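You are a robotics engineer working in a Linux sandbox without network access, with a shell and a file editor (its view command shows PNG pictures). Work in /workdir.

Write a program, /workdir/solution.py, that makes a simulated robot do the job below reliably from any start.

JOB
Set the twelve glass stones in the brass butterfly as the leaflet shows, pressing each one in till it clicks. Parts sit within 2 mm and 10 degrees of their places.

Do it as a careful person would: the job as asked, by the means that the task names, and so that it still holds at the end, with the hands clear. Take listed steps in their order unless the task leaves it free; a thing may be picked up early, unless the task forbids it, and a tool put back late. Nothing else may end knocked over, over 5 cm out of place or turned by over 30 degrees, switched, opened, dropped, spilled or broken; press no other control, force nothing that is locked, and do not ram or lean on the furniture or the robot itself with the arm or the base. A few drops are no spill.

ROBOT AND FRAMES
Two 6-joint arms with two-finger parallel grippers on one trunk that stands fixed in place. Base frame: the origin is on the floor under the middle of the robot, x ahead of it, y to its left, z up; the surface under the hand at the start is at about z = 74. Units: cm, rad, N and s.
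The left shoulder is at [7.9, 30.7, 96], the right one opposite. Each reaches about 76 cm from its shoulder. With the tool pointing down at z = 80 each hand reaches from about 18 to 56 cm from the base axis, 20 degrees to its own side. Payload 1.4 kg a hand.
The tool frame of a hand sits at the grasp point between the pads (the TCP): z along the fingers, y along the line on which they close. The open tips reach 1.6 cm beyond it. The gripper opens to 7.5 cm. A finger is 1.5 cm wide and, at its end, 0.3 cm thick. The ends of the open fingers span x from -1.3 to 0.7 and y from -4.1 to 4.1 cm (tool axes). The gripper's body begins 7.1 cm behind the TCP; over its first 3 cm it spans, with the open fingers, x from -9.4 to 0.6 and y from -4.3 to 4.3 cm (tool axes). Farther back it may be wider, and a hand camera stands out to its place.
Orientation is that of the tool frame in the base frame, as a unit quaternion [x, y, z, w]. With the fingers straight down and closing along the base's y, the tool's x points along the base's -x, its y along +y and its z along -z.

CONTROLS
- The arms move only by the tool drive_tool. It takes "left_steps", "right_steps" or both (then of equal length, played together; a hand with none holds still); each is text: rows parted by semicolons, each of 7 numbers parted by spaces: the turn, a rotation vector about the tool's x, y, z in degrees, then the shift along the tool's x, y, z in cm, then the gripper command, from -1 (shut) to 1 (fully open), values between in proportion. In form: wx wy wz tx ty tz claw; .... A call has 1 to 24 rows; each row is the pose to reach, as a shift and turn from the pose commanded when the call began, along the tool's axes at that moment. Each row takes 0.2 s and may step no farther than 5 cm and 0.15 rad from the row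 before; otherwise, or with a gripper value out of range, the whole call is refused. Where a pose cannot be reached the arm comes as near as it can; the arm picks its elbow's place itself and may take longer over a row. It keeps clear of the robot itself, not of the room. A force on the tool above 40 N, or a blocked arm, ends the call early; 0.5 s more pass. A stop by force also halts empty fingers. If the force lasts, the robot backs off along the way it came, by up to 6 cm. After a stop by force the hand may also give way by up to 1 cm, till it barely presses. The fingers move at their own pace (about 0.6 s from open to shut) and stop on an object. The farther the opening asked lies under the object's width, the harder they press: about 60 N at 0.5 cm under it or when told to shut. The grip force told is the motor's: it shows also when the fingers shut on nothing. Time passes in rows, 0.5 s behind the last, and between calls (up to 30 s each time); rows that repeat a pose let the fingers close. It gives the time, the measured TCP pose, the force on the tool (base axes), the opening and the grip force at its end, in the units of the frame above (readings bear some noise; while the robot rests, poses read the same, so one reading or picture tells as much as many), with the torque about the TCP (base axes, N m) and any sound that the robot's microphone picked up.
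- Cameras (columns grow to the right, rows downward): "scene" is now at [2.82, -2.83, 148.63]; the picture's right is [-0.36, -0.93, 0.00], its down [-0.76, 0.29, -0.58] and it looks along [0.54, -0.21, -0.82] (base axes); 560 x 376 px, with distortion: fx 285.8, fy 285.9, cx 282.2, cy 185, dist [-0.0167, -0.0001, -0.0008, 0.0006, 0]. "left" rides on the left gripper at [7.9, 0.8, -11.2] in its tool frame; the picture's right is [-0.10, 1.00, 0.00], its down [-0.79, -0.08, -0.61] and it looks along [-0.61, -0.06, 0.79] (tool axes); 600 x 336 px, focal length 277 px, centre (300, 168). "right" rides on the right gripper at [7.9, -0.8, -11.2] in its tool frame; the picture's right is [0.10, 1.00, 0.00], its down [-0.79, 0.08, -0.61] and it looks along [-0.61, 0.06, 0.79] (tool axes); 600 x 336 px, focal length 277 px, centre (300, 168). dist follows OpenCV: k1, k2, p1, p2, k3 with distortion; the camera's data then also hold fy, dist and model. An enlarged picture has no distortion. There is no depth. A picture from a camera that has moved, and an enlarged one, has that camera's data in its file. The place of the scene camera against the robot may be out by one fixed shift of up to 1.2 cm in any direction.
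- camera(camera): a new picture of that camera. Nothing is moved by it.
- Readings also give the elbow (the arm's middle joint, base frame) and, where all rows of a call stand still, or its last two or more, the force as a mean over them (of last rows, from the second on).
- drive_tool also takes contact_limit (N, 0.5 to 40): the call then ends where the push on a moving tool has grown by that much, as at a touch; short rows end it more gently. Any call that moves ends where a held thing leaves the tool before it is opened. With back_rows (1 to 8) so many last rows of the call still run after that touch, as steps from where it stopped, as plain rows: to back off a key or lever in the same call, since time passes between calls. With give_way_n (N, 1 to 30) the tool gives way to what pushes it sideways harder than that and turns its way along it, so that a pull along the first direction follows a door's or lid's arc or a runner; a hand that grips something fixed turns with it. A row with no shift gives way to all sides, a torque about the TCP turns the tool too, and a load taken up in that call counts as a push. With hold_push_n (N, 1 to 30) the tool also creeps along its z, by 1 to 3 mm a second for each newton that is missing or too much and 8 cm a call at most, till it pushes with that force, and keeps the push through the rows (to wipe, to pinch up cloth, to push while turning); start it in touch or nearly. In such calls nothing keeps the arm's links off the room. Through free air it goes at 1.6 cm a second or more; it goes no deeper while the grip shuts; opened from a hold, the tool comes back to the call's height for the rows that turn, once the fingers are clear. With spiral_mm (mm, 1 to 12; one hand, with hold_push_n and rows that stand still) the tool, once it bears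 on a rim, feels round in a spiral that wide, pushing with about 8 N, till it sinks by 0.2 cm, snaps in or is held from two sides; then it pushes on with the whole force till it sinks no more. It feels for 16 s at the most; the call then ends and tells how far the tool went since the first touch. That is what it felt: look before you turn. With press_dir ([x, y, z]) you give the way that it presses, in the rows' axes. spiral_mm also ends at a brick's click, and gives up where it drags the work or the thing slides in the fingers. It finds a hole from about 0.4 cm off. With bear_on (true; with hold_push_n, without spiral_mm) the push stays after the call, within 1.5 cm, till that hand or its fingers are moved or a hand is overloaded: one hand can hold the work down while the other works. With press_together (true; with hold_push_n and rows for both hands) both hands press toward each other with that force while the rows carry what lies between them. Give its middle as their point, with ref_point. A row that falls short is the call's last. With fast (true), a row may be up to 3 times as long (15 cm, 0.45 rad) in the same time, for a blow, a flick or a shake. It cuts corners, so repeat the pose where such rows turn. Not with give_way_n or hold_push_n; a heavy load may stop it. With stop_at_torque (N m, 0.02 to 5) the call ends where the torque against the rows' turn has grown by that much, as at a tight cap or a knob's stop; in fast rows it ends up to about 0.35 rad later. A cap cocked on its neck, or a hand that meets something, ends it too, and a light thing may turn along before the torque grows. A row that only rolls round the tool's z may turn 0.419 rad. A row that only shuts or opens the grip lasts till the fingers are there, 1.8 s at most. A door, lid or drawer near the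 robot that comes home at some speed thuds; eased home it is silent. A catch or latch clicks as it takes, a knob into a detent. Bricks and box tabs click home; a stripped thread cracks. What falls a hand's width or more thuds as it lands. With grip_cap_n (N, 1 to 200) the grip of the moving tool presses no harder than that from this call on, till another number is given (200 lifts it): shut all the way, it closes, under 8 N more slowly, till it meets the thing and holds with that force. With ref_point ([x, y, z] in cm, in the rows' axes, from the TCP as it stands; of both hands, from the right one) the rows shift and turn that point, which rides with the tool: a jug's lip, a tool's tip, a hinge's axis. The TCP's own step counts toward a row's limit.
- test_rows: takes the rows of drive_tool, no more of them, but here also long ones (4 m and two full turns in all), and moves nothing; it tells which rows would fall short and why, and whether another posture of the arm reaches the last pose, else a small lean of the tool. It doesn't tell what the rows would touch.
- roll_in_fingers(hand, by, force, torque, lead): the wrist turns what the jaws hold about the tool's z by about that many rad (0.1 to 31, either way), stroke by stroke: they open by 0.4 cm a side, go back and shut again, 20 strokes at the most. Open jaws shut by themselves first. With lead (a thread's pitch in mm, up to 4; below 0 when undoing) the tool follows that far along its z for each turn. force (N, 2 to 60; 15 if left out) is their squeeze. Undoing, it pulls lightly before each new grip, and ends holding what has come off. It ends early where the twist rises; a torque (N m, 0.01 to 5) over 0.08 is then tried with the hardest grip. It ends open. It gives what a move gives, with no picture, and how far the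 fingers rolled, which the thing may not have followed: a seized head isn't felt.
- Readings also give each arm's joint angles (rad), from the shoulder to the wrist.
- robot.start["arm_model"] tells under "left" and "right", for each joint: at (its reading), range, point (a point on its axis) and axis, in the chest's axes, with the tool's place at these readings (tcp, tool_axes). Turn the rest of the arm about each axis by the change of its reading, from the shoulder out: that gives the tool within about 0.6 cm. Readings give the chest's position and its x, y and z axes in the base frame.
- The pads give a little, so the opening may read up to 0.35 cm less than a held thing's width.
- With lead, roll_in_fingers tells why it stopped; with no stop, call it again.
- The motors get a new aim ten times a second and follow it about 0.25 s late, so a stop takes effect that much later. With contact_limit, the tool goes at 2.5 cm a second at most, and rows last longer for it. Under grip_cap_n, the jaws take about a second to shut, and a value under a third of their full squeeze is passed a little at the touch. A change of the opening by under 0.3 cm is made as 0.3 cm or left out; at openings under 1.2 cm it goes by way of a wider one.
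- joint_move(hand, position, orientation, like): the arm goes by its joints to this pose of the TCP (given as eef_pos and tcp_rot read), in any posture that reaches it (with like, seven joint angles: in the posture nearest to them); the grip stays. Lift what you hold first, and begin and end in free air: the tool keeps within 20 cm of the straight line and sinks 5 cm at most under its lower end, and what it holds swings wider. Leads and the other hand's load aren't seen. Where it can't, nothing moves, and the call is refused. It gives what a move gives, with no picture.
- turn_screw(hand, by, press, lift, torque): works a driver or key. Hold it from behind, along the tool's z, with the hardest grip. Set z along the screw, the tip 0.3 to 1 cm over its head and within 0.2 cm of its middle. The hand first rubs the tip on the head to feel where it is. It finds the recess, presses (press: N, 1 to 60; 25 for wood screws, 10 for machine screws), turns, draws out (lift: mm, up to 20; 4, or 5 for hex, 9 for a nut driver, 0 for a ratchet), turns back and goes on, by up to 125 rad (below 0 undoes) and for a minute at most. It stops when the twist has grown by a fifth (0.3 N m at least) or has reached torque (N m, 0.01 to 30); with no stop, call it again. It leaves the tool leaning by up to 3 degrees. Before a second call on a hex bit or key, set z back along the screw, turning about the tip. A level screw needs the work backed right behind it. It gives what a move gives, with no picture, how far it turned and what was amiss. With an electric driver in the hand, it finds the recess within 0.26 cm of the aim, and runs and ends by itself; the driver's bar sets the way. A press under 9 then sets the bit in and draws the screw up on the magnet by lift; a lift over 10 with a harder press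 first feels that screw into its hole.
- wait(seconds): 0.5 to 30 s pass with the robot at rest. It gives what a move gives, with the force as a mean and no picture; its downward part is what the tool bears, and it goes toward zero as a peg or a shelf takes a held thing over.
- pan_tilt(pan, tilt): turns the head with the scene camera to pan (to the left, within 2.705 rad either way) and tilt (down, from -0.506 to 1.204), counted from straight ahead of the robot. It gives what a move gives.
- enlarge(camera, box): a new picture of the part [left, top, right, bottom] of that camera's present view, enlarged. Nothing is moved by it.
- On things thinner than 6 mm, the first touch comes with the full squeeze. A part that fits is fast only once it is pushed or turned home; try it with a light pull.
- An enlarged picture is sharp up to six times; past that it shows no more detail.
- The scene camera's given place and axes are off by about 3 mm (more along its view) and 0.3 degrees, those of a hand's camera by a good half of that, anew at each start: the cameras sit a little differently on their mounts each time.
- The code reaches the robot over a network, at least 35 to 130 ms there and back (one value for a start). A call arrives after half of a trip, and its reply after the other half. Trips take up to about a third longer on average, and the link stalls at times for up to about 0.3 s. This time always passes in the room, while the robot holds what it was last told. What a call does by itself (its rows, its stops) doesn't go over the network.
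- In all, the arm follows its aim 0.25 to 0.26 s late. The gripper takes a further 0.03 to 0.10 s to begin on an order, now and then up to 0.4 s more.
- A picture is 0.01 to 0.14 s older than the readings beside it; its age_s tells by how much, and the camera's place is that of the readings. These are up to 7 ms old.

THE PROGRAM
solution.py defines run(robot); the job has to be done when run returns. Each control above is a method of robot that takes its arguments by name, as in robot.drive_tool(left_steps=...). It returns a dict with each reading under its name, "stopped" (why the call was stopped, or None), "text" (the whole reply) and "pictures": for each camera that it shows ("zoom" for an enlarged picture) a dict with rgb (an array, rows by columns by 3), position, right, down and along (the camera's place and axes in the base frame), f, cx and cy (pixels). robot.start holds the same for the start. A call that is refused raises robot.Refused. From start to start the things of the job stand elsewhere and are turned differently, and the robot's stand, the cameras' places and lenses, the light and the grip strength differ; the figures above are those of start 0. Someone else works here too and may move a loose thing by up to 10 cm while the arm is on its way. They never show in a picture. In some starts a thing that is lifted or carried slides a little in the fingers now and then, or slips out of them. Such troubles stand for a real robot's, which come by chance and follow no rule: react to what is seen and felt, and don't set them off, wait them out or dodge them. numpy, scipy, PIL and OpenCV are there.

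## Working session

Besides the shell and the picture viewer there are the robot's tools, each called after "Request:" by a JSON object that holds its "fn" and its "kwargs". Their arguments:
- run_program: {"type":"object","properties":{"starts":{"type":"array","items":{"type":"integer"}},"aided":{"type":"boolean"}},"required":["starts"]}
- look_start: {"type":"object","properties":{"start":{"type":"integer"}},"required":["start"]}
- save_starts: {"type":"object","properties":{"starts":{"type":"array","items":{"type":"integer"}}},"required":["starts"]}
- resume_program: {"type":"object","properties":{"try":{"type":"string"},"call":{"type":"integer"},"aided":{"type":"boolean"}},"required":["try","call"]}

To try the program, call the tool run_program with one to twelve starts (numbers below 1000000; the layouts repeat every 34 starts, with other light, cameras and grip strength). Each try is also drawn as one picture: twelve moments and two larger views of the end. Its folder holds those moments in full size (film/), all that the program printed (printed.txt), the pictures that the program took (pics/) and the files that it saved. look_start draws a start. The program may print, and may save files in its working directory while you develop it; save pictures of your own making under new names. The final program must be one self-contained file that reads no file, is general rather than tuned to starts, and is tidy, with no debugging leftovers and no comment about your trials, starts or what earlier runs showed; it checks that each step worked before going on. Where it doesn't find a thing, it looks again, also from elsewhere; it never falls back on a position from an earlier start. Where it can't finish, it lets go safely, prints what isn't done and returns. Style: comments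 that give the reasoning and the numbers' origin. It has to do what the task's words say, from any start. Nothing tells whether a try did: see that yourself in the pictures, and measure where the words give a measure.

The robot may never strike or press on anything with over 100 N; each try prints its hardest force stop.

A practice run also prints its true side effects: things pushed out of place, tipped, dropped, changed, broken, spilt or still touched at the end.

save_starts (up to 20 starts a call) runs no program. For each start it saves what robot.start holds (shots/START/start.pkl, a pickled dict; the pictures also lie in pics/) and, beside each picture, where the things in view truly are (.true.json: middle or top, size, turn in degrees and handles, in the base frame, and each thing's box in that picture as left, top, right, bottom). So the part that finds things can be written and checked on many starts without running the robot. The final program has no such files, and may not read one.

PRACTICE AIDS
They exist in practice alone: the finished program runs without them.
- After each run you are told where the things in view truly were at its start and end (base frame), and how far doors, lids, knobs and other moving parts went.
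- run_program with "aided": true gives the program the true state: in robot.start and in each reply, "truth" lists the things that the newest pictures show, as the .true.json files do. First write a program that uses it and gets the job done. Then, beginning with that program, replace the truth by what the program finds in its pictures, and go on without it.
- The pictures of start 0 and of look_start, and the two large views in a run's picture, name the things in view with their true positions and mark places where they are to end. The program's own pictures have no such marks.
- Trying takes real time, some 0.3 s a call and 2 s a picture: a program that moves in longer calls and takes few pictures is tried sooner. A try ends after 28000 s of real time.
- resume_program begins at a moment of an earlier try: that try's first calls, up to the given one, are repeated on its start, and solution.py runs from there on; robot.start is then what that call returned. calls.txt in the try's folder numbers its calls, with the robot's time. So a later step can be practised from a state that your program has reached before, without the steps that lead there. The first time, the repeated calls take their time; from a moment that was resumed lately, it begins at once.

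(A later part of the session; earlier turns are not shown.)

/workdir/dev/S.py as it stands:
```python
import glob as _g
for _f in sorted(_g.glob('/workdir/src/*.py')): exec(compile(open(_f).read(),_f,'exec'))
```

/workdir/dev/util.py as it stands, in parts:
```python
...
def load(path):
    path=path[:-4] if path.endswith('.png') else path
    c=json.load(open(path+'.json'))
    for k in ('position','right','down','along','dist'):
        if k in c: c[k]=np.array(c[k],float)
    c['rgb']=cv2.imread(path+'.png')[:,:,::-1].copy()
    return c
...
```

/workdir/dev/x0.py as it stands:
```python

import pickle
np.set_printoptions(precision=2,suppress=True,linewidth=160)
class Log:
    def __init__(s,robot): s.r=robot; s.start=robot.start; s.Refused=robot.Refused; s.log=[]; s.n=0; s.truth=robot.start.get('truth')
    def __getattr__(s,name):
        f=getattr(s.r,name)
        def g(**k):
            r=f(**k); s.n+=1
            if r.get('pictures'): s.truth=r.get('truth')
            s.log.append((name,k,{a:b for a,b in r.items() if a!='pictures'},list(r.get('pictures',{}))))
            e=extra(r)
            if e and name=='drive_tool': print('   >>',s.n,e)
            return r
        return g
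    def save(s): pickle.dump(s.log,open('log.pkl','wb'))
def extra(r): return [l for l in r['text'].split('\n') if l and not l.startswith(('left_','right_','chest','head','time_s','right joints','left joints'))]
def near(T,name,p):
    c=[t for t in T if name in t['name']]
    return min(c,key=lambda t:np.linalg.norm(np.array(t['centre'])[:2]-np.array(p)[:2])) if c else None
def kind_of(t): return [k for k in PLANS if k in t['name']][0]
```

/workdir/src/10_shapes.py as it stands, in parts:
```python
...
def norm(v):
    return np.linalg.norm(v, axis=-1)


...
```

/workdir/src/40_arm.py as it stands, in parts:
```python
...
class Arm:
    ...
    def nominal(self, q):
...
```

View /workdir/v/a.png

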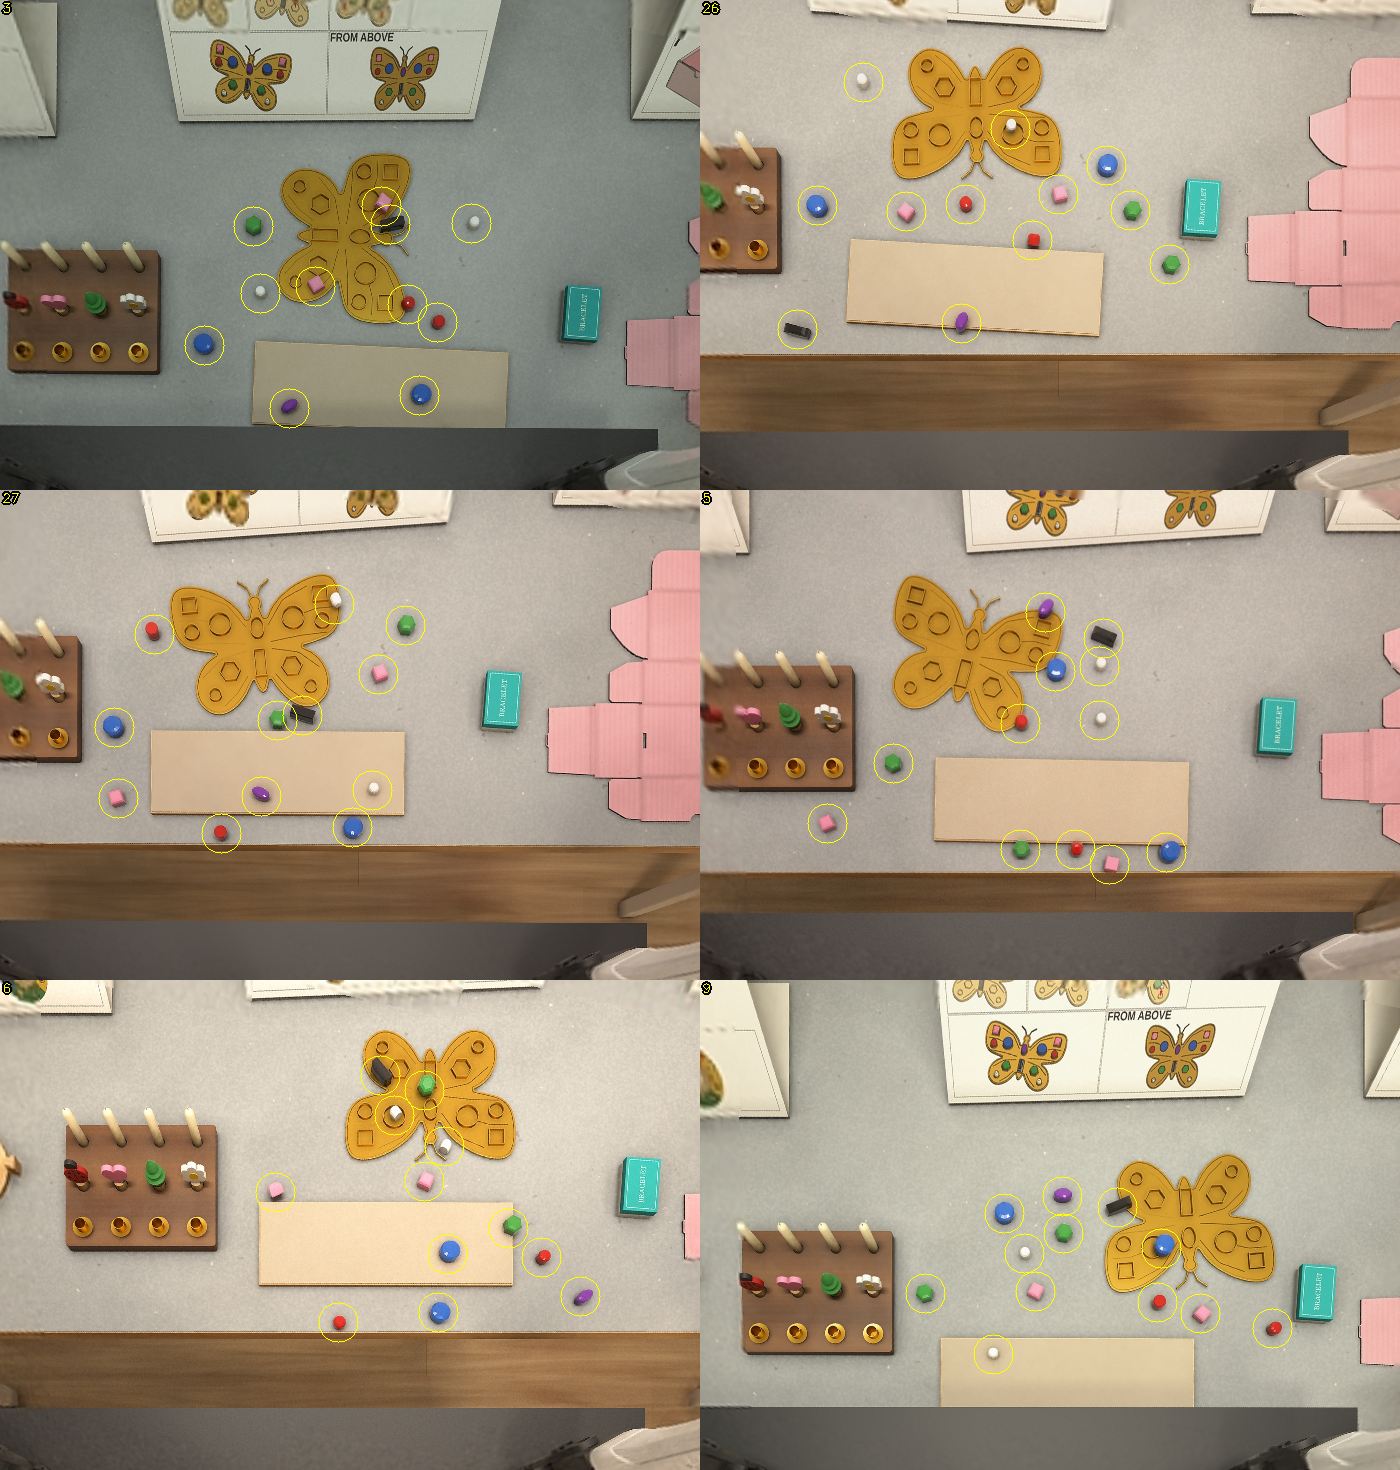

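```bash
cd /workdir && python3 - <<'EOF'
import json,pickle,glob,numpy as np
for s in range(34):
    T={}
    for c in ['scene','left','right']:
        for t in json.load(open(f'shots/{s}/pics/000_{c}.true.json'))['things']:
            if 'stone' in t['name']: T[(t['name'],tuple(t['centre']))]=t
    for f in glob.glob(f'runs/0*_start{s}/log.pkl'):
        if int(f[5:8]) not in (8,12): continue
        for l in pickle.load(open(f,'rb')):
            for t in l[2].get('truth') or []:
                if 'stone' in t['name'] and not any(k[0]==t['name'] and np.linalg.norm(np.subtract(k[1],t['centre']))<.3 for k in T): T[(t['name'],tuple(t['centre']))]=t
    print(s,len(T),[ (k[0].split()[-2],k[1]) for k in T if k[1][0]<23],end=' | ')
EOF
cat > dev/t19.py <<'EOF'
import sys,re; sys.path.insert(0,'dev')
from util import *
from S import *
r=type('r',(),{})(); r.start=pickle.load(open('shots/0/start.pkl','rb')); A=Arm(r,'right')
Q=[];Yl=[]; why={}
for f in glob.glob('runs/012_*/body.pkl'):
    for qs,t in pickle.load(open(f,'rb')):
        m=re.search(r'short: row ([\d, ]+)\(row (\d+): ([^;]*)',t)
        if not m:
            if 'every' not in t: print(t[:150])
            Q+=qs; Yl+=[0]*len(qs); continue
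        k=int(m.group(2))-1; why[m.group(3)]=why.get(m.group(3),0)+1
        Q+=qs[:k]; Yl+=[0]*k
        if 'body' in m.group(3) and k>0: Q.append(qs[k]); Yl.append(1)
print(why); Q=np.array(Q); Yl=np.array(Yl); pickle.dump((Q,Yl),open('dev/body.pkl','wb'))
for q in Q[Yl==1][:70:2]:
    T=A.nominal(q); print(q.round(2),'tcp',T.p.round(0),'cam',(T@A.camera).p.round(0),'wrist',T(-A.HAND).round(0))
EOF
python3 dev/t19.py
```

```text
0 12 [] | 1 12 [] | 2 12 [] | 3 14 [('purple', (21.4, 1.5, 75.5)), ('purple', (21.6, 1.2, 75.5)), ('green', (17.2, -20.5, 75.1))] | 4 12 [] | 5 12 [] | 6 16 [] | 7 12 [('green', (22.5, 0.2, 74.7))] | 8 12 [] | 9 14 [] | 10 12 [] | 11 11 [] | 12 11 [('purple', (21.3, -21.4, 74.7))] | 13 12 [] | 14 12 [] | 15 12 [] | 16 12 [] | 17 12 [] | 18 12 [('white', (20.0, 7.2, 75.5))] | 19 12 [] | 20 12 [] | 21 12 [] | 22 12 [('white', (22.2, -7.9, 74.7))] | 23 12 [] | 24 12 [('red', (22.5, -7.2, 74.7))] | 25 10 [] | 26 12 [] | 27 12 [] | 28 12 [] | 29 12 [] | 30 12 [] | 31 12 [] | 32 12 [('pink', (21.5, -12.2, 74.7)), ('green', (22.0, 6.4, 74.7))] | 33 12 [('red', (22.5, 1.1, 74.7)), ('green', (21.8, -4.5, 74.7))] | {"the arm would meet the robot's body": 229}
[ 0.93  0.17  2.46  0.06 -0.04  0.08] tcp [24. -6. 80.] cam [ 17. -16.  87.] wrist [22. -8. 97.]
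[ 0.97 -0.    2.31  0.75  0.05 -0.55] tcp [ 20. -12.  86.] cam [ 20. -21.  96.] wrist [ 20. -10. 103.]
[ 0.78 -0.15  2.45  0.76  0.02 -0.2 ] tcp [ 19. -18.  86.] cam [ 15. -25.  97.] wrist [ 21. -15. 103.]
[ 0.17 -0.14  2.73  0.5  -0.19  1.25] tcp [ 22. -26.  80.] cam [ 17. -18.  89.] wrist [ 23. -27.  97.]
[-0.13 -0.21  2.78  0.45  0.04 -0.29] tcp [ 19. -32.  80.] cam [ 10. -35.  90.] wrist [ 21. -32.  97.]
[ 0.3  -0.34  2.6   0.89 -0.01  1.23] tcp [ 19. -22.  86.] cam [ 13. -16.  97.] wrist [ 21. -25. 103.]
[ 0.54 -0.05  2.74  0.15  0.56 -1.04] tcp [ 22. -14.  80.] cam [ 24. -27.  84.] wrist [ 22. -20.  96.]
[ 0.9   0.44  2.26  0.25  0.31 -1.  ] tcp [24. -4. 76.] cam [ 29. -15.  84.] wrist [25. -6. 93.]
[ 0.95 -0.23  2.6   0.19  0.16 -0.24] tcp [20. -7. 86.] cam [ 17. -19.  91.] wrist [ 18. -13. 102.]
[ 0.76  0.37  2.8  -0.05 -0.49 -1.62] tcp [ 27. -27.  76.] cam [ 28. -27.  90.] wrist [ 18. -18.  89.]
[ 0.47  0.12  2.54  0.6  -0.05 -0.38] tcp [ 20. -25.  80.] cam [ 17. -31.  92.] wrist [ 25. -21.  96.]
[-0.56  0.29  2.5   0.22  0.01 -0.09] tcp [ 25. -42.  76.] cam [ 16. -39.  86.] wrist [ 27. -43.  93.]
[ 1.07  0.5   2.02  0.72 -0.2  -1.07] tcp [26. -8. 80.] cam [ 30. -12.  93.] wrist [22. -1. 95.]
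[-0.34 -0.59  2.74  0.67 -0.44  0.9 ] tcp [ 20. -39.  86.] cam [ 16. -27.  92.] wrist [ 19. -34. 103.]
[ 0.55 -0.54  2.72  0.95 -0.61  1.55] tcp [ 19. -29.  86.] cam [ 12. -18.  91.] wrist [ 16. -24. 102.]
[ 0.03  0.28  2.62  0.5   0.61 -2.01] tcp [ 23. -23.  76.] cam [ 28. -35.  80.] wrist [ 25. -30.  92.]
[ 0.2   0.33  2.44  0.75 -0.18 -0.43] tcp [ 19. -32.  80.] cam [ 18. -34.  93.] wrist [ 28. -26.  93.]
[-0.5   0.54  2.36  0.65  0.02  0.04] tcp [ 18. -36.  76.] cam [ 15. -35.  89.] wrist [ 27. -42.  89.]
[ 0.85  0.45  2.25  0.13 -0.14  0.4 ] tcp [28. -6. 76.] cam [ 18. -11.  84.] wrist [27. -6. 93.]
[ 0.48 -0.37  2.59  0.99  0.28 -1.83] tcp [ 19. -23.  86.] cam [ 27. -30.  95.] wrist [ 19. -23. 103.]
[-0.12  0.06  2.88  0.02 -0.57  1.25] tcp [ 22. -37.  76.] cam [ 20. -25.  81.] wrist [ 22. -32.  92.]
[ 1.09  0.26  2.01  0.75  0.02 -0.12] tcp [20. -4. 86.] cam [ 18. -12.  96.] wrist [ 21.  -1. 103.]
[-0.1   0.1   2.76  0.22  0.09 -0.97] tcp [ 22. -34.  76.] cam [ 17. -41.  86.] wrist [ 24. -32.  93.]
[ 0.93  0.47  2.29 -0.06 -0.42  0.71] tcp [31. -4. 76.] cam [18. -6. 81.] wrist [25. -4. 92.]
[-0.3  -0.27  2.58  0.91  0.11  0.91] tcp [ 19. -29.  86.] cam [ 17. -23.  98.] wrist [ 22. -35. 102.]
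[ 1.15  0.04  2.41  0.9  -0.3  -0.93] tcp [ 20. -19.  86.] cam [ 22. -21.  99.] wrist [ 15. -10. 100.]
[ 0.76  0.37  2.5  -0.06  0.62 -1.04] tcp [23. -5. 76.] cam [ 28. -17.  80.] wrist [ 25. -12.  92.]
[-0.07  0.18  2.83  0.13  0.25  1.58] tcp [ 22. -23.  76.] cam [ 22. -18.  89.] wrist [ 22. -31.  91.]
[0.24 0.09 2.37 0.99 0.21 0.58] tcp [ 18. -21.  86.] cam [ 15. -21.  99.] wrist [ 28. -25. 100.]
[0.09 0.22 2.69 0.3  0.11 1.04] tcp [ 21. -23.  76.] cam [ 17. -18.  88.] wrist [ 25. -28.  92.]
[ 0.47 -0.06  2.67  0.48  0.01 -0.3 ] tcp [ 20. -24.  80.] cam [ 14. -31.  91.] wrist [ 22. -22.  97.]
[ 0.58  0.18  2.68  0.3  -0.03  1.99] tcp [ 21. -16.  76.] cam [19. -8. 87.] wrist [ 22. -20.  93.]
[-0.66  0.35  2.5   0.43  0.05  0.36] tcp [ 20. -38.  76.] cam [ 17. -33.  88.] wrist [ 24. -44.  92.]
[-0.04  0.2   2.68  0.44  0.48  1.19] tcp [ 21. -19.  80.] cam [ 19. -18.  94.] wrist [ 24. -31.  92.]
[-0.08  0.17  2.72  0.28  0.02  0.76] tcp [ 21. -28.  76.] cam [ 15. -23.  88.] wrist [ 24. -31.  92.]
```

```bash
cd /workdir && cat > dev/t20.py <<'EOF'
import sys,re; sys.path.insert(0,'dev')
from util import *
from S import *
from scipy.optimize import differential_evolution
r=type('r',(),{})(); r.start=pickle.load(open('shots/0/start.pkl','rb')); A=Arm(r,'right')
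Q,Yl=pickle.load(open('dev/body.pkl','rb'))
L=np.array([(0,0,0),(7.9,-.8,-11.2),(-8,0,-10),(-3,4,-10),(-3,-4,-10),(-4.4,0,-16.6)])
def pts(q):
    T=A.nominal(q); out=np.array([np.cos(q[0]),np.sin(q[0]),0]); t=q[1:4].sum()
    return np.r_[T(L),[T(-A.HAND)-7.39*(np.sin(t)*out+np.cos(t)*Z)]]
P=np.array([pts(q) for q in Q])
keep=(P[:,:,0].min(1)<27); P=P[keep]; Y_=Yl[keep]; print(len(P),Y_.sum())
def m(x):
    r=np.r_[x[0],x[1],x[2],x[3],x[3],x[4],x[5]]
    slab=np.where(P[...,2]>x[6],np.hypot(np.maximum(P[...,0]-x[10],0),P[...,2]-x[6]),P[...,0]-x[10])
    trunk=np.hypot(P[...,0],np.maximum(np.abs(P[...,1])-x[9],0))-x[7]; col=np.hypot(P[...,0]-6,P[...,1]+30)-x[8]
    return (np.minimum(np.minimum(slab,trunk),col)-r).min(1)
def loss(x):
    v=m(x); return np.minimum(np.maximum(0,v[Y_==1]),3).sum()+np.minimum(np.maximum(0,-v[Y_==0]),3).sum()
b=differential_evolution(loss,[(0,10)]*6+[(70,110),(0,25),(0,15),(0,30),(12,16)],seed=0,maxiter=150,popsize=12,tol=.001); print(b.x.round(1),b.fun)
v=m(b.x); print(np.percentile(v[Y_==1],[0,5,25,50,75,95,100]),np.percentile(v[Y_==0],[0,1,5,10]))
for k in range(P.shape[1]): print(k,np.percentile(P[Y_==0,k,0],[0,1,5]))
EOF
python3 dev/t20.py
```

```text
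2037 217
[ 3.4  1.4  5.7  3.7  4.1  1.8 86.   6.7  6.3 28.8 16. ] 129.05636281497897
[-5.564 -2.36  -1.11  -0.175  0.609  1.204  1.827] [-4.242 -1.127 -0.03   0.595]
0 [16.774 18.953 20.576]
1 [ 6.854 10.948 14.01 ]
2 [12.92 18.11 22.41]
3 [13.515 16.227 19.287]
4 [15.81  18.461 20.625]
5 [13.011 16.921 21.03 ]
6 [11.638 16.476 20.002]
```

```bash
cd /workdir && ls runs/012_start3/film; python3 - <<'EOF'
import cv2
im=cv2.imread('/workdir/runs/012_start3/film.png'); print(im.shape); h=im.shape[0]
cv2.imwrite('/workdir/v/a.png',im[int(h*.5):])
EOF
```

```text
00_0s.png
01_0s.png
02_5s.png
03_5s.png
04_12s.png
05_12s.png
06_14s.png
07_14s.png
08_20s.png
09_20s.png
10_22s.png
11_22s.png
(1000, 1280, 3)
```

View /workdir/v/a.png

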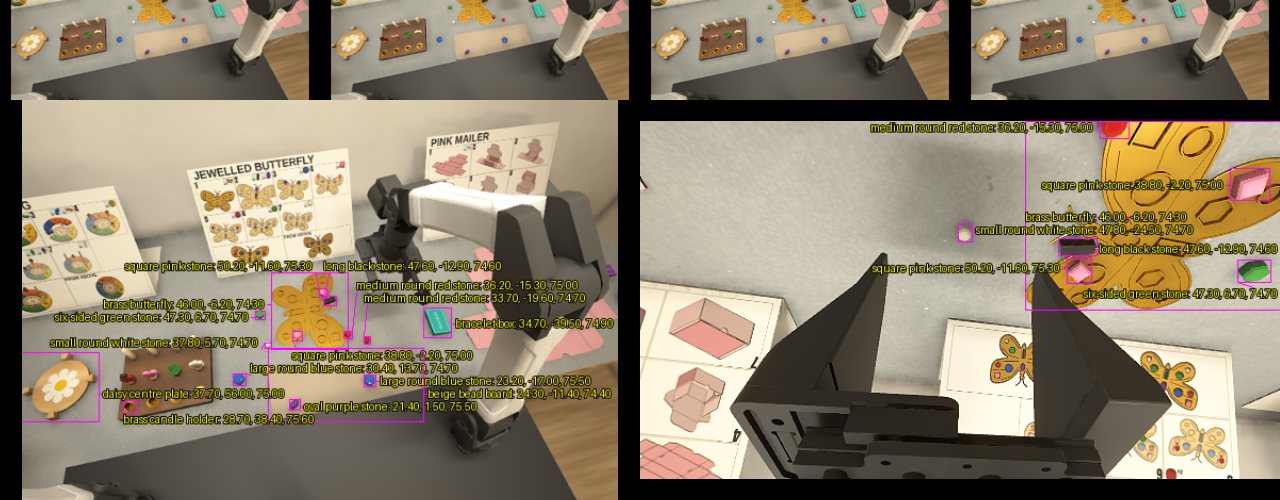

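```bash
cd /workdir; ls; ls src dev; cat mk.sh; cat src/10_shapes.py src/20_views.py
```

```text
dev
mk.sh
mont.py
pics
runs
shots
solution.py
src
start0
v
dev:
S.py
ba1.pkl
body.pkl
cal.pkl
e1.py
e2.py
e3.py
e4.py
e5.py
fit_hand.pkl
lib0.py
lines.pkl
mosaic.npy
outline0.npy
poses6.pkl
reach.py
t1.py
t10.py
t11.py
t12.py
t13.py
t14.py
t15.py
t16.py
t17.py
t18.py
t19.py
t2.py
t20.py
t3.py
t3b.py
t4.py
t5.py
t6.py
t7.py
t8.py
t9.py
util.py
vis0.py
x0.py
x1.py
x2.py
x3.py
x4.py

src:
10_shapes.py
20_views.py
30_stones.py
35_fingers.py
40_arm.py
50_bench.py
cd /workdir; cat src/*.py dev/x0.py dev/$1.py > solution.py; python3 -c "import ast;ast.parse(open('solution.py').read())"
import cv2
import numpy as np
from scipy.interpolate import CubicSpline
from scipy.optimize import least_squares
from scipy.spatial.transform import Rotation

# ---------------------------------------------------------------- geometry (cm, rad)

X, Y, Z = np.eye(3)
DEG = np.pi / 180


def rot(vector):
    return Rotation.from_rotvec(vector).as_matrix()


def rotvec(matrix):
    return Rotation.from_matrix(matrix).as_rotvec()


def norm(v):
    return np.linalg.norm(v, axis=-1)


def unit(v):
    return v / np.maximum(norm(v), 1e-9)[..., None]


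def dot(a, b):
    return np.sum(a * b, -1)


def ramp(value, low, high):
    """0 at low, 1 at high, linear between."""
    return np.clip((value - low) / (high - low), 0, 1)


def lifted(points, height):
    """Plane points as space points."""
    return np.c_[points, np.broadcast_to(height, len(points))]


class Pose:
    """A rigid placement; calling it maps points from the thing's frame outward."""

    def __init__(self, R=np.eye(3), p=(0, 0, 0)):
        self.R, self.p = np.array(R, float), np.array(p, float)

    def __call__(self, points):
        return np.asarray(points) @ self.R.T + self.p

    def __matmul__(self, other):
        return Pose(self.R @ other.R, self(other.p))

    @property
    def inv(self):
        return Pose(self.R.T, -self.p @ self.R)

    def moved(self, shift):
        return Pose(self.R, self.p + shift)

    def turned(self, vector, pivot):
        R = rot(vector)
        return Pose(R @ self.R, R @ (self.p - pivot) + pivot)


def polygon(n, a, b):
    t = 2 * np.pi * np.arange(n) / n
    return np.c_[a * np.cos(t), b * np.sin(t)]


def rectangle(a, b):
    return np.array([[a, -b], [a, b], [-a, b], [-a, -b]])


def side_normals(plan):
    d = unit(np.roll(plan, -1, 0) - plan)
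    return np.c_[d[:, 1], -d[:, 0]]


def grown(plan, by):
    n = side_normals(plan)
    m = np.roll(n, 1, 0)
    return plan + by * (n + m) / (1 + dot(n, m))[:, None]


# ---------------------------------------------------------------- the parts

PLANS = {'black': rectangle(.65, 1.7), 'purple': polygon(16, .8, 1.3), 'blue': polygon(16, 1.4, 1.4),
         'pink': rectangle(.9, .9), 'red': polygon(16, .9, .9), 'green': polygon(6, 1.25, 1.25),
         'white': polygon(16, .7, .7)}
SEATS = {'black': (0, -2.75), 'purple': (0, 2.27), 'blue': (5.22, 3.27), 'pink': (9.34, 6.28),
         'red': (9.34, 2.47), 'green': (4.43, -3.55), 'white': (6.84, -6.67)}
BEZELS = [(kind, np.array([side * x, y, 0])) for kind, (x, y) in SEATS.items()
          for side in ((-1, 1) if x else (1,))]
PLATE, RIM, GAP, WALL = .42, .30, .05, .17
BORDER = np.array([
    (0, -6.42), (.35, -6.03), (.71, -5.07), (.81, -4.85), (1.21, -4.65), (1.47, -4.73), (1.7, -5.02),
    (2.44, -6.31), (3.78, -7.9), (4.72, -8.57), (6.06, -9.04), (7.01, -8.98), (7.88, -8.54),
    (8.71, -7.73), (9.27, -6.24), (9.18, -4.74), (8.5, -3.05), (7.41, -1.86), (6.65, -1.37),
    (6.29, -1.18), (6.08, -1.02), (6.12, -.43), (6.64, -.21), (7.89, .07), (9.3, .46), (10.23, .89),
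    (11.35, 2.2), (11.72, 3.46), (11.9, 5.53), (11.65, 7.49), (11.07, 8.5), (10.03, 8.89),
    (8.68, 8.83), (7.08, 8.38), (4.67, 7.11), (2.55, 5.15), (1.84, 4.02), (1.56, 3.65), (1.13, 3.6),
    (.64, 4.58), (.45, 5.46), (.66, 5.87), (.47, 6.58), (0, 6.76)])
VEINS = np.array([[(1.6, 2.65), (4.02, 6.06), (7.64, 7.67)], [(6.86, 3.87), (8.54, 4.36), (11.05, 4.37)],
                  [(1.85, .26), (5.99, .75), (9.85, .86)], [(1.85, -.76), (5.53, -1.55), (8.34, -3.96)],
                  [(2, -4.35), (3.62, -6.57), (5.66, -8.29)]])


# ---------------------------------------------------------------- pictures and edge fitting

class View:
    """A picture without distortion and the camera that took it."""

    def __init__(self, picture):
        self.rgb = np.asarray(picture['rgb'], np.float32)
        u, _, v = np.linalg.svd(np.stack([picture[k] for k in ('right', 'down', 'along')], 1))
        self.pose = Pose(u @ v, picture['position'])
        self.f = picture['f']
        self.centre = np.array([picture['cx'], picture['cy']]) - .5   # whole numbers at pixel middles
        self.size = np.array(self.rgb.shape[1::-1])
        self.ground = np.percentile(self.rgb[::8, ::8].max(-1), 60)

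    def project(self, points):
        local = self.pose.inv(points)
        return self.centre + self.f * local[..., :2] / np.maximum(local[..., 2:], .1)

    def on_level(self, pixel, height):
        """The point at this height that the pixel shows."""
        ray = self.pose.R @ np.r_[(pixel - self.centre) / self.f, 1]
        return self.pose.p + ray * (height - self.pose.p[2]) / min(ray[2], -.05)

    def scale(self, points):
        """Pixels per cm at these points."""
        return self.f / np.maximum(self.pose.inv(points)[..., 2], 1)

    def holds(self, pixels, margin=3):
        return np.all((pixels > margin) & (pixels < self.size - 1 - margin), -1)

    def sample(self, pixels):
        pixels = pixels.astype(np.float32)
        return cv2.remap(self.rgb, pixels[..., 0], pixels[..., 1], cv2.INTER_LINEAR,
                         borderMode=cv2.BORDER_REPLICATE)


class Scan:
    """Colour profiles across model edges, and the place along each where the edge really is."""

    STEPS = np.arange(-15, 16)

    def __init__(self, view, pose, points, tangents, towards, reach):
        self.view, self.points = view, points
        self.pixels = view.project(pose(points))
        along = unit(view.project(pose(points + .01 * tangents)) - self.pixels)
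        across = np.c_[-along[:, 1], along[:, 0]]
        way = view.project(pose(points + .01 * towards)) - self.pixels
        self.across = across * np.where(dot(way, across) < 0, -1, 1)[:, None]
        self.scale = view.scale(pose(points))
        self.step = np.maximum(reach * self.scale, 3) / 10
        grid = self.pixels[:, None] + (self.STEPS * self.step[:, None])[..., None] * self.across[:, None]
        spread = (np.maximum(1, .07 * self.scale)[:, None] * along)[:, None]
        self.colours = sum(view.sample(grid + k * spread) for k in (-1, -.5, 0, .5, 1)) / 5

    @staticmethod
    def rise(values):
        """The step in a profile at each of its 27 inner samples."""
        return (values[:, 4:] + values[:, 3:-1] - values[:, 1:-3] - values[:, :-4]) / 2

    def choose(self, response, merit):
        """Take the peak of response with the most merit (0 to 1); nearer ones are favoured."""
        middle = response[:, 1:-1]
        peak = (middle >= response[:, 2:]) & (middle > response[:, :-2])
        steps = self.STEPS[3:-3]
        j = np.argmax(peak * merit[:, 1:-1] * np.exp(-.5 * (steps / 9) ** 2), 1)
        i = np.arange(len(j))
        a, b, c = response[i, j], response[i, j + 1], response[i, j + 2]
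        offset = (steps[j] + peak[i, j] * .5 * (a - c) / np.minimum(a - 2 * b + c, -1e-6)) * self.step
        self.found = self.pixels + offset[:, None] * self.across
        self.weight = merit[i, j + 1] * peak[i, j] * self.view.holds(self.found)
        self.merit, self.sigma = merit, np.maximum(4 * self.step, .7)
        return self

    def misses(self, pose):
        return dot(self.found - self.view.project(pose(self.points)), self.across)

    def agreement(self, pose):
        return self.weight / (1 + (self.misses(pose) / self.sigma) ** 2)


def align(scans, pose, prior, firmness, pivot):
    """Robust Gauss-Newton steps that lay the model's edges on the found ones.

    firmness is the inverse covariance of the prior: turns, then shifts of the model's point pivot.
    """
    for _ in range(3):
        centre = pose(pivot)
        H = firmness.copy()
        g = firmness @ np.r_[rotvec(prior.R @ pose.R.T), prior(pivot) - centre]
        for scan in scans:
            view, points, miss = scan.view, pose(scan.points), scan.misses(pose)
            local = view.pose.inv(points)
            slope = np.c_[scan.across, -dot(scan.across, local[:, :2]) / local[:, 2]]
            slope = (view.f / local[:, 2:] * slope) @ view.pose.R.T
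            J = np.c_[np.cross(points - centre, slope), slope]
            weight = scan.weight / (scan.sigma * (1 + (miss / scan.sigma) ** 2)) ** 2
            H += J.T @ (J * weight[:, None])
            g += J.T @ (weight * miss)
        step = np.linalg.solve(H, g)
        pose = pose.turned(step[:3], centre).moved(step[3:])
    return pose


def firm(turn, shift):
    """A prior from its standard deviations (one or three of each)."""
    return np.diag(1 / np.r_[np.ones(3) * turn, np.ones(3) * shift] ** 2)


# ---------------------------------------------------------------- seeing the butterfly

def brassness(rgb):
    """About 0.7 on brass, 0.25 on the bead board, 0.1 or less on the table and on stones."""
    low = np.minimum(rgb[..., 0], rgb[..., 1])
    return (low - rgb[..., 2]) / (low + 15)


class Butterfly:
    """The edges of the butterfly in its own frame: outline, engraved lines and bezel walls."""

    OUTLINE, LINE, BEZEL = range(3)

    def __init__(self):
        loop = np.r_[BORDER, BORDER[-2:0:-1] * [-1, 1], BORDER[:1]]
        length = np.r_[0, np.cumsum(norm(np.diff(loop, axis=0)))]
        curve = CubicSpline(length, loop, bc_type='periodic')
        t = np.linspace(0, length[-1], 400, endpoint=False)
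        self.outward = unit(curve(t, 1)) @ [[0, -1], [1, 0]]
        self.outline = curve(t) + .26 * self.outward
        lines, across = [curve(t)], [self.outward]
        for vein in np.r_[VEINS, VEINS * [-1, 1]]:
            for a, b in zip(vein, vein[1:]):
                lines.append(np.linspace(a, b, int(norm(b - a) / .25))[1:-1])
                across.append(np.tile(unit(b - a) @ [[0, -1], [1, 0]], (len(lines[-1]), 1)))
        self.lines, self.across = np.concatenate(lines), np.concatenate(across)
        self.walls = []
        for kind, seat in BEZELS:
            inner = grown(PLANS[kind], GAP) + seat[:2]
            count = -(-24 // len(inner))
            share = ((np.arange(count) + .5) / count)[:, None]
            faces = [(plan[:, None] * (1 - share) + np.roll(plan, -1, 0)[:, None] * share).reshape(-1, 2)
                     for plan in (inner, grown(inner, WALL))]
            self.walls.append((inner, *faces, np.repeat(side_normals(inner), count, 0)))

    def edges(self, eye, fine):
        """Points, plane normals, ways to the brighter side and sorts of the edges seen from eye."""
        parts = []

        def add(sort, points, height, normals, towards, keep=slice(None)):
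            parts.append([a[keep] for a in (lifted(points, height), normals, towards,
                                            np.full(len(points), sort))])

        # The plate's edge is rounded: its silhouette lies low on the near side, high on the far.
        near = dot(unit(eye[:2] - self.outline), self.outward)
        add(self.OUTLINE, self.outline, -.17 - .1 * near, self.outward, lifted(-self.outward, 0))
        if fine:
            add(self.LINE, self.lines, 0, self.across, lifted(self.across, 0))
            for plan, inner, outer, normals in self.walls:
                # A wall shows as a dark band: its outer face on the near side, its inner on the far.
                near = dot(eye[:2] - outer, normals) > 0
                foot = np.where(near[:, None], outer, inner)
                over = foot + (eye[:2] - foot) * RIM / eye[2]
                wide = np.abs(dot(over - foot, normals)) > .05
                sides = side_normals(plan)
                clear = near | np.all(over @ sides.T < dot(sides, plan) - .03, 1)
                up = np.tile(Z, (len(foot), 1))
                add(self.BEZEL, foot, RIM, normals, up, wide)
                add(self.BEZEL, foot, 0, normals, -up, wide & clear)
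        return [np.concatenate(a) for a in zip(*parts)]

    def scan(self, view, pose, reach):
        points, normals, towards, sort = self.edges(pose.inv(view.pose.p), reach < .3)
        keep = view.holds(view.project(pose(points)), -reach * 20) & (view.pose.inv(pose(points))[:, 2] > 4)
        if not keep.any():
            return None
        sort = sort[keep, None]
        scan = Scan(view, pose, points[keep], np.cross(Z, lifted(normals[keep], 0)), towards[keep], reach)
        brass, light = brassness(scan.colours), np.log(scan.colours[..., 0] + 15)
        before, after = brass[:, :-4], brass[:, 4:]
        # The black fingers against brass must not pass for the outline.
        lit = scan.colours[:, :-4].min(-1) > .3 * scan.colours[:, 4:, 1]
        outline = Scan.rise(np.clip(brass, .1, .65)) / .55 * lit * (after > .35)
        sides = np.pad(light, ((0, 0), (2, 2)), 'edge')
        line = 4 * (np.minimum(sides[:, :-8], sides[:, 8:]) - light[:, 2:-2])
        response = np.where(sort == self.LINE, line, 2 * Scan.rise(light))
        merit = ramp(response, .06, .5) * (np.minimum(before, after) > .35)
        response = np.where(sort == self.LINE, -light[:, 2:-2], response)
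        scan.sort = sort[:, 0]
        return scan.choose(np.where(sort == self.OUTLINE, outline, response),
                           np.where(sort == self.OUTLINE, ramp(outline, .1, .4) * (.3 if reach < .2 else 1), merit))

    def fit(self, views, pose, reaches, firmness, pivot=np.zeros(3)):
        """The pose that suits the views, searched within ever smaller reaches, and its support."""
        prior, scans = pose, []
        for reach in reaches:
            scans = [s for s in (self.scan(view, pose, reach) for view in views) if s]
            pose = align(scans, pose, prior, firmness, pivot)
        return pose, sum(s.agreement(pose).sum() for s in scans), scans
```

```bash
cd /workdir; cat src/30_stones.py src/35_fingers.py
```

```text
# ---------------------------------------------------------------- seeing the stones

# Every stone has the same profile, measured in close pictures: (height, share of the full plan).
TALL = 1.4
TIERS = [(0, .88), (.14, 1), (.98, 1), (1.23, .84), (TALL, .56)]
MIDDLE = Z * TALL / 2
# Hue and its spread (degrees), then the saturations between which a pixel comes to count as coloured.
HUES = {'blue': (222, 32, .2, .4), 'purple': (290, 40, .15, .3), 'pink': (343, 26, .18, .3),
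        'red': (0, 20, .4, .55), 'green': (120, 55, .18, .33)}


def likeness(kind, rgb, ground):
    """How much each pixel looks like this kind of stone (0 to 1); ground is the surroundings' brightness."""
    hue, strength, value = np.moveaxis(cv2.cvtColor(np.float32(rgb), cv2.COLOR_RGB2HSV), -1, 0)
    if kind == 'black':
        return ramp(value / ground, .7, .45) * ramp(strength, .75, .5)
    if kind == 'white':
        return ramp(strength, .5, .3) * ramp(value / ground, .4, .7)
    middle, width, pale, strong = HUES[kind]
    return ramp(np.abs((hue - middle + 180) % 360 - 180), width, .6 * width) * ramp(strength, pale, strong)


def contrast(rgb):
    """Colours on a log scale, so that a step counts alike in light and shade; the offset tames the grain."""
    return 1.36 * np.log(rgb + 60)


class Shape:
    """A stone's shape, its origin in the middle of its flat foot, and the ways to find it in a view.

    Glass takes on the look of its surroundings, so the pose comes from the edges between facets.
    """

    def __init__(self, kind):
        self.kind, self.plan = kind, PLANS[kind]
        n = len(self.plan)
        self.period = 2 * np.pi / (2 if kind in ('black', 'purple') else n)
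        self.twins = [Pose(rot(Z * turn)) for turn in np.arange(0, 6.28, self.period)]
        self.corners = np.concatenate([lifted(self.plan * size, z) for z, size in TIERS])
        self.radius = norm(self.plan).max()
        top = len(self.corners) - n
        faces = [list(range(n))[::-1], list(range(top, top + n))]
        faces += [[t + i, t + (i + 1) % n, t + n + (i + 1) % n, t + n + i]
                  for t in range(0, top, n) for i in range(n)]
        a, b, c = self.corners[[f[:3] for f in faces]].transpose(1, 0, 2)
        self.normals = unit(np.cross(b - a, c - a))
        self.levels = dot(self.normals, a)
        edges = {}
        for k, face in enumerate(faces):
            for ends in zip(face, face[1:] + face[:1]):
                edges.setdefault(tuple(sorted(ends)), []).append(k)
        self.ends, self.faces = self.corners[list(edges)], np.array(list(edges.values()))
        span = self.ends[:, 1] - self.ends[:, 0]
        counts = np.maximum(np.round(norm(span) / .28), 1).astype(int)
        self.edge = np.repeat(np.arange(len(span)), counts)
        share = np.concatenate([(np.arange(k) + .5) / k for k in counts])
        self.points = self.ends[self.edge, 0] + share[:, None] * span[self.edge]
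        self.tangents = unit(span)[self.edge]

    def facing(self, eye):
        """For each edge, how many of its two faces look at eye: 1 on the silhouette, 2 inside it."""
        return (self.normals @ eye > self.levels)[self.faces].sum(1)

    def scan(self, view, pose, reach, shown):
        seen = self.facing(pose.inv(view.pose.p))[self.edge]
        keep = (seen == 1 if reach > .2 else seen > 0) & shown   # from afar, inner edges only mislead
        outward = self.normals[self.faces[self.edge[keep]]].sum(1)
        scan = Scan(view, pose, self.points[keep], self.tangents[keep], outward, reach)
        scan.silhouette = seen[keep] == 1
        step = norm(Scan.rise(contrast(scan.colours)))
        like = likeness(self.kind, scan.colours, view.ground)
        inside = np.maximum.accumulate(like[:, ::-1], 1)[:, ::-1]
        bounds = .5 + .5 * inside[:, :-4] - .4 * like[:, 4:] * (self.kind != 'white')
        return scan.choose(step, ramp(step, .02, .2) ** .5 * np.where(scan.silhouette[:, None], bounds, .6))

    def fit(self, view, pose, reaches, firmness, shown=True):
        """The pose near this one that suits the view, and a score: about 1 if true, under 0.4 by chance.

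        The score is the edge strength right on the model's edges less that beside them.
        """
        prior = pose
        for reach in reaches:
            pose = align([self.scan(view, pose, reach, shown)], pose, prior, firmness, MIDDLE)
        scan = self.scan(view, pose, .12, shown)
        merit = np.maximum(scan.merit[:, 1:-1], .8 * np.maximum(scan.merit[:, 2:], scan.merit[:, :-2]))
        gain = merit[:, 12] - merit[:, np.r_[4:9, 16:21]].mean(1)
        return pose, np.sum(gain * view.holds(scan.pixels)) / max(scan.silhouette.sum(), 8)

    def attitudes(self):
        """Orientations by their tilt, close enough together for a fit to do the rest."""
        turns = np.linspace(0, self.period, round(self.period / (11 * DEG)), endpoint=False)
        for tilt, count in ((0, 1), (16, 6), (32, 10), (50, 12), (70, 14), (90, 20), (135, 8), (180, 1)):
            yield [rot(Z * heading) @ rot(Y * tilt * DEG) @ rot(Z * turn)
                   for heading in np.linspace(0, 2 * np.pi, count, endpoint=False) for turn in turns]

    def template(self, view, pose, zoom):
        """The stone as edge directions and area, drawn round its middle with zoom times the view's scale."""
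        half = int((self.radius + .8) * view.scale(pose(MIDDLE)) * zoom)
        image = np.zeros((2 * half + 1, 2 * half + 1, 3), np.float32)
        ends = (view.project(pose(self.ends)) - view.project(pose(MIDDLE))) * zoom + half
        seen = self.facing(pose.inv(view.pose.p))
        d = ends[:, 1] - ends[:, 0]
        angle = 2 * np.arctan2(d[:, 0], -d[:, 1])
        for sort, weight in ((2, .25), (1, 1)):
            for (a, b), t in zip(np.int32(ends[seen == sort] * 16), angle[seen == sort]):
                cv2.line(image, a, b, (weight * np.cos(t), weight * np.sin(t), 0), 1, cv2.LINE_8, 4)
        area = np.zeros(image.shape[:2], np.float32)
        cv2.fillConvexPoly(area, cv2.convexHull(np.int32(ends.reshape(-1, 2) * 16)), 1, cv2.LINE_8, 4)
        ring = cv2.dilate(area, np.ones((5, 5))) - area
        image[..., :2] /= norm(d[seen == 1]).sum()
        image[..., 2] = (area / area.sum() - ring / ring.sum()) * (.3 if self.kind == 'white' else 1)
        return image

    def evidence(self, rgb):
        """What templates are matched with: the direction (doubled) of colour edges, and the likeness."""
        smooth = cv2.GaussianBlur(contrast(rgb), (0, 0), .8)
        gx, gy = (cv2.Sobel(smooth, -1, *axes) / 8 for axes in ((1, 0), (0, 1)))
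        power = dot(gx, gx) + dot(gy, gy) + .03 ** 2
        return np.dstack([(dot(gx, gx) - dot(gy, gy)) / power, 2 * dot(gx, gy) / power,
                          likeness(self.kind, rgb, np.percentile(rgb.max(-1), 60))]).astype(np.float32)

    def guesses(self, view, near, within, fineness):
        """The three best template matches of each tilt, at fineness pixels a cm."""
        pixel, zoom = view.project(near), fineness / view.scale(near)
        side = 2 * int((within + self.radius + .85) * fineness) + 3
        warp = np.c_[np.eye(2) * zoom, side // 2 - pixel * zoom]
        evidence = self.evidence(cv2.warpAffine(cv2.GaussianBlur(view.rgb, (0, 0), .35 / zoom), warp,
                                                (side, side), borderMode=cv2.BORDER_REPLICATE))
        for attitudes in self.attitudes():
            matches = []
            for R in attitudes:
                template = self.template(view, Pose(R, near - R @ MIDDLE), zoom)
                match = cv2.matchTemplate(evidence, template, cv2.TM_CCORR)
                _, best, _, place = cv2.minMaxLoc(match)
                middle = view.on_level(pixel + (np.array(place) - len(match) // 2) / zoom, near[2])
                matches.append((best, Pose(R, middle - R @ MIDDLE)))
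            yield from (pose for _, pose in sorted(matches, key=lambda match: -match[0])[:3])

    def find(self, view, near, within):
        """The pose and score of a stone whose middle is within so many cm of near, however it lies.

        Reflections make many false fits, so the best ones are shaken and turned over to see if they hold.
        """
        def rank(fit):
            return -fit[1] - .03 * (fit[0].R[2, 2] > .995)

        fits, chance, loose = [], np.random.default_rng(0), firm(.15, [1, 1, .5])
        for fineness in (12, 20):
            for pose in self.guesses(view, near, within, fineness):
                fits += [self.fit(view, pose, reaches, loose) for reaches in ((.3, .21, .15, .1, .07), (.15, .1, .07))]
            for i in range(40):
                pose = sorted(fits, key=rank)[chance.integers(1 + (40 - i) // 5)][0]
                if i % 5 == 4:
                    pose = pose @ Pose(rot(np.pi * (X, Y)[i % 2]), TALL * Z)
                pose = pose.turned(chance.normal(0, .1, 3), pose(MIDDLE))
                pose = pose.moved(view.pose.R @ chance.normal(0, [.07, .07, .5]))
                fits.append(self.fit(view, pose, (.18, .12, .08, .07), loose))
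            near, within = min(fits, key=rank)[0](MIDDLE), .35
        return min(fits, key=rank)


# ---------------------------------------------------------------- seeing the fingers

TIP = np.array([.65, 0, 1.6])   # the corner of the finger's end on the camera's side (tool frame)


def see_fingers(views, width):
    """The tool's true pose in the frame of these hand views, from the dark outline of the fingertips."""
    points, tangents, outward = [], [], []
    for side in (-1, 1):
        back = np.linspace([TIP[0], width / 2 + .31, 1.2], [TIP[0], width / 2 + .66, -1.1], 12)
        end = np.linspace([TIP[0], width / 2 + .06, 1.39], [TIP[0], width / 2 + .18, 1.39], 6)
        for line, out in ((back, side * Y), (end, Z)):
            points += list(line * [1, side, 1])
            tangents += [unit(line[1] - line[0]) * [1, side, 1]] * len(line)
            outward += [out] * len(line)
    pose = Pose()
    for reach in (.5, .4, .3, .15, .1):
        scans = [Scan(view, pose, *map(np.array, (points, tangents, outward)), reach) for view in views]
        for scan in scans:
            light = scan.colours.mean(-1)
            step = Scan.rise(light)
            scan.choose(step, ramp(step / (light[:, :-4] + 20), .1, .6))
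        pose = align(scans, pose, Pose(), firm(.001, .25), TIP)
    return pose, np.mean([scan.agreement(pose).mean() for scan in scans])
```

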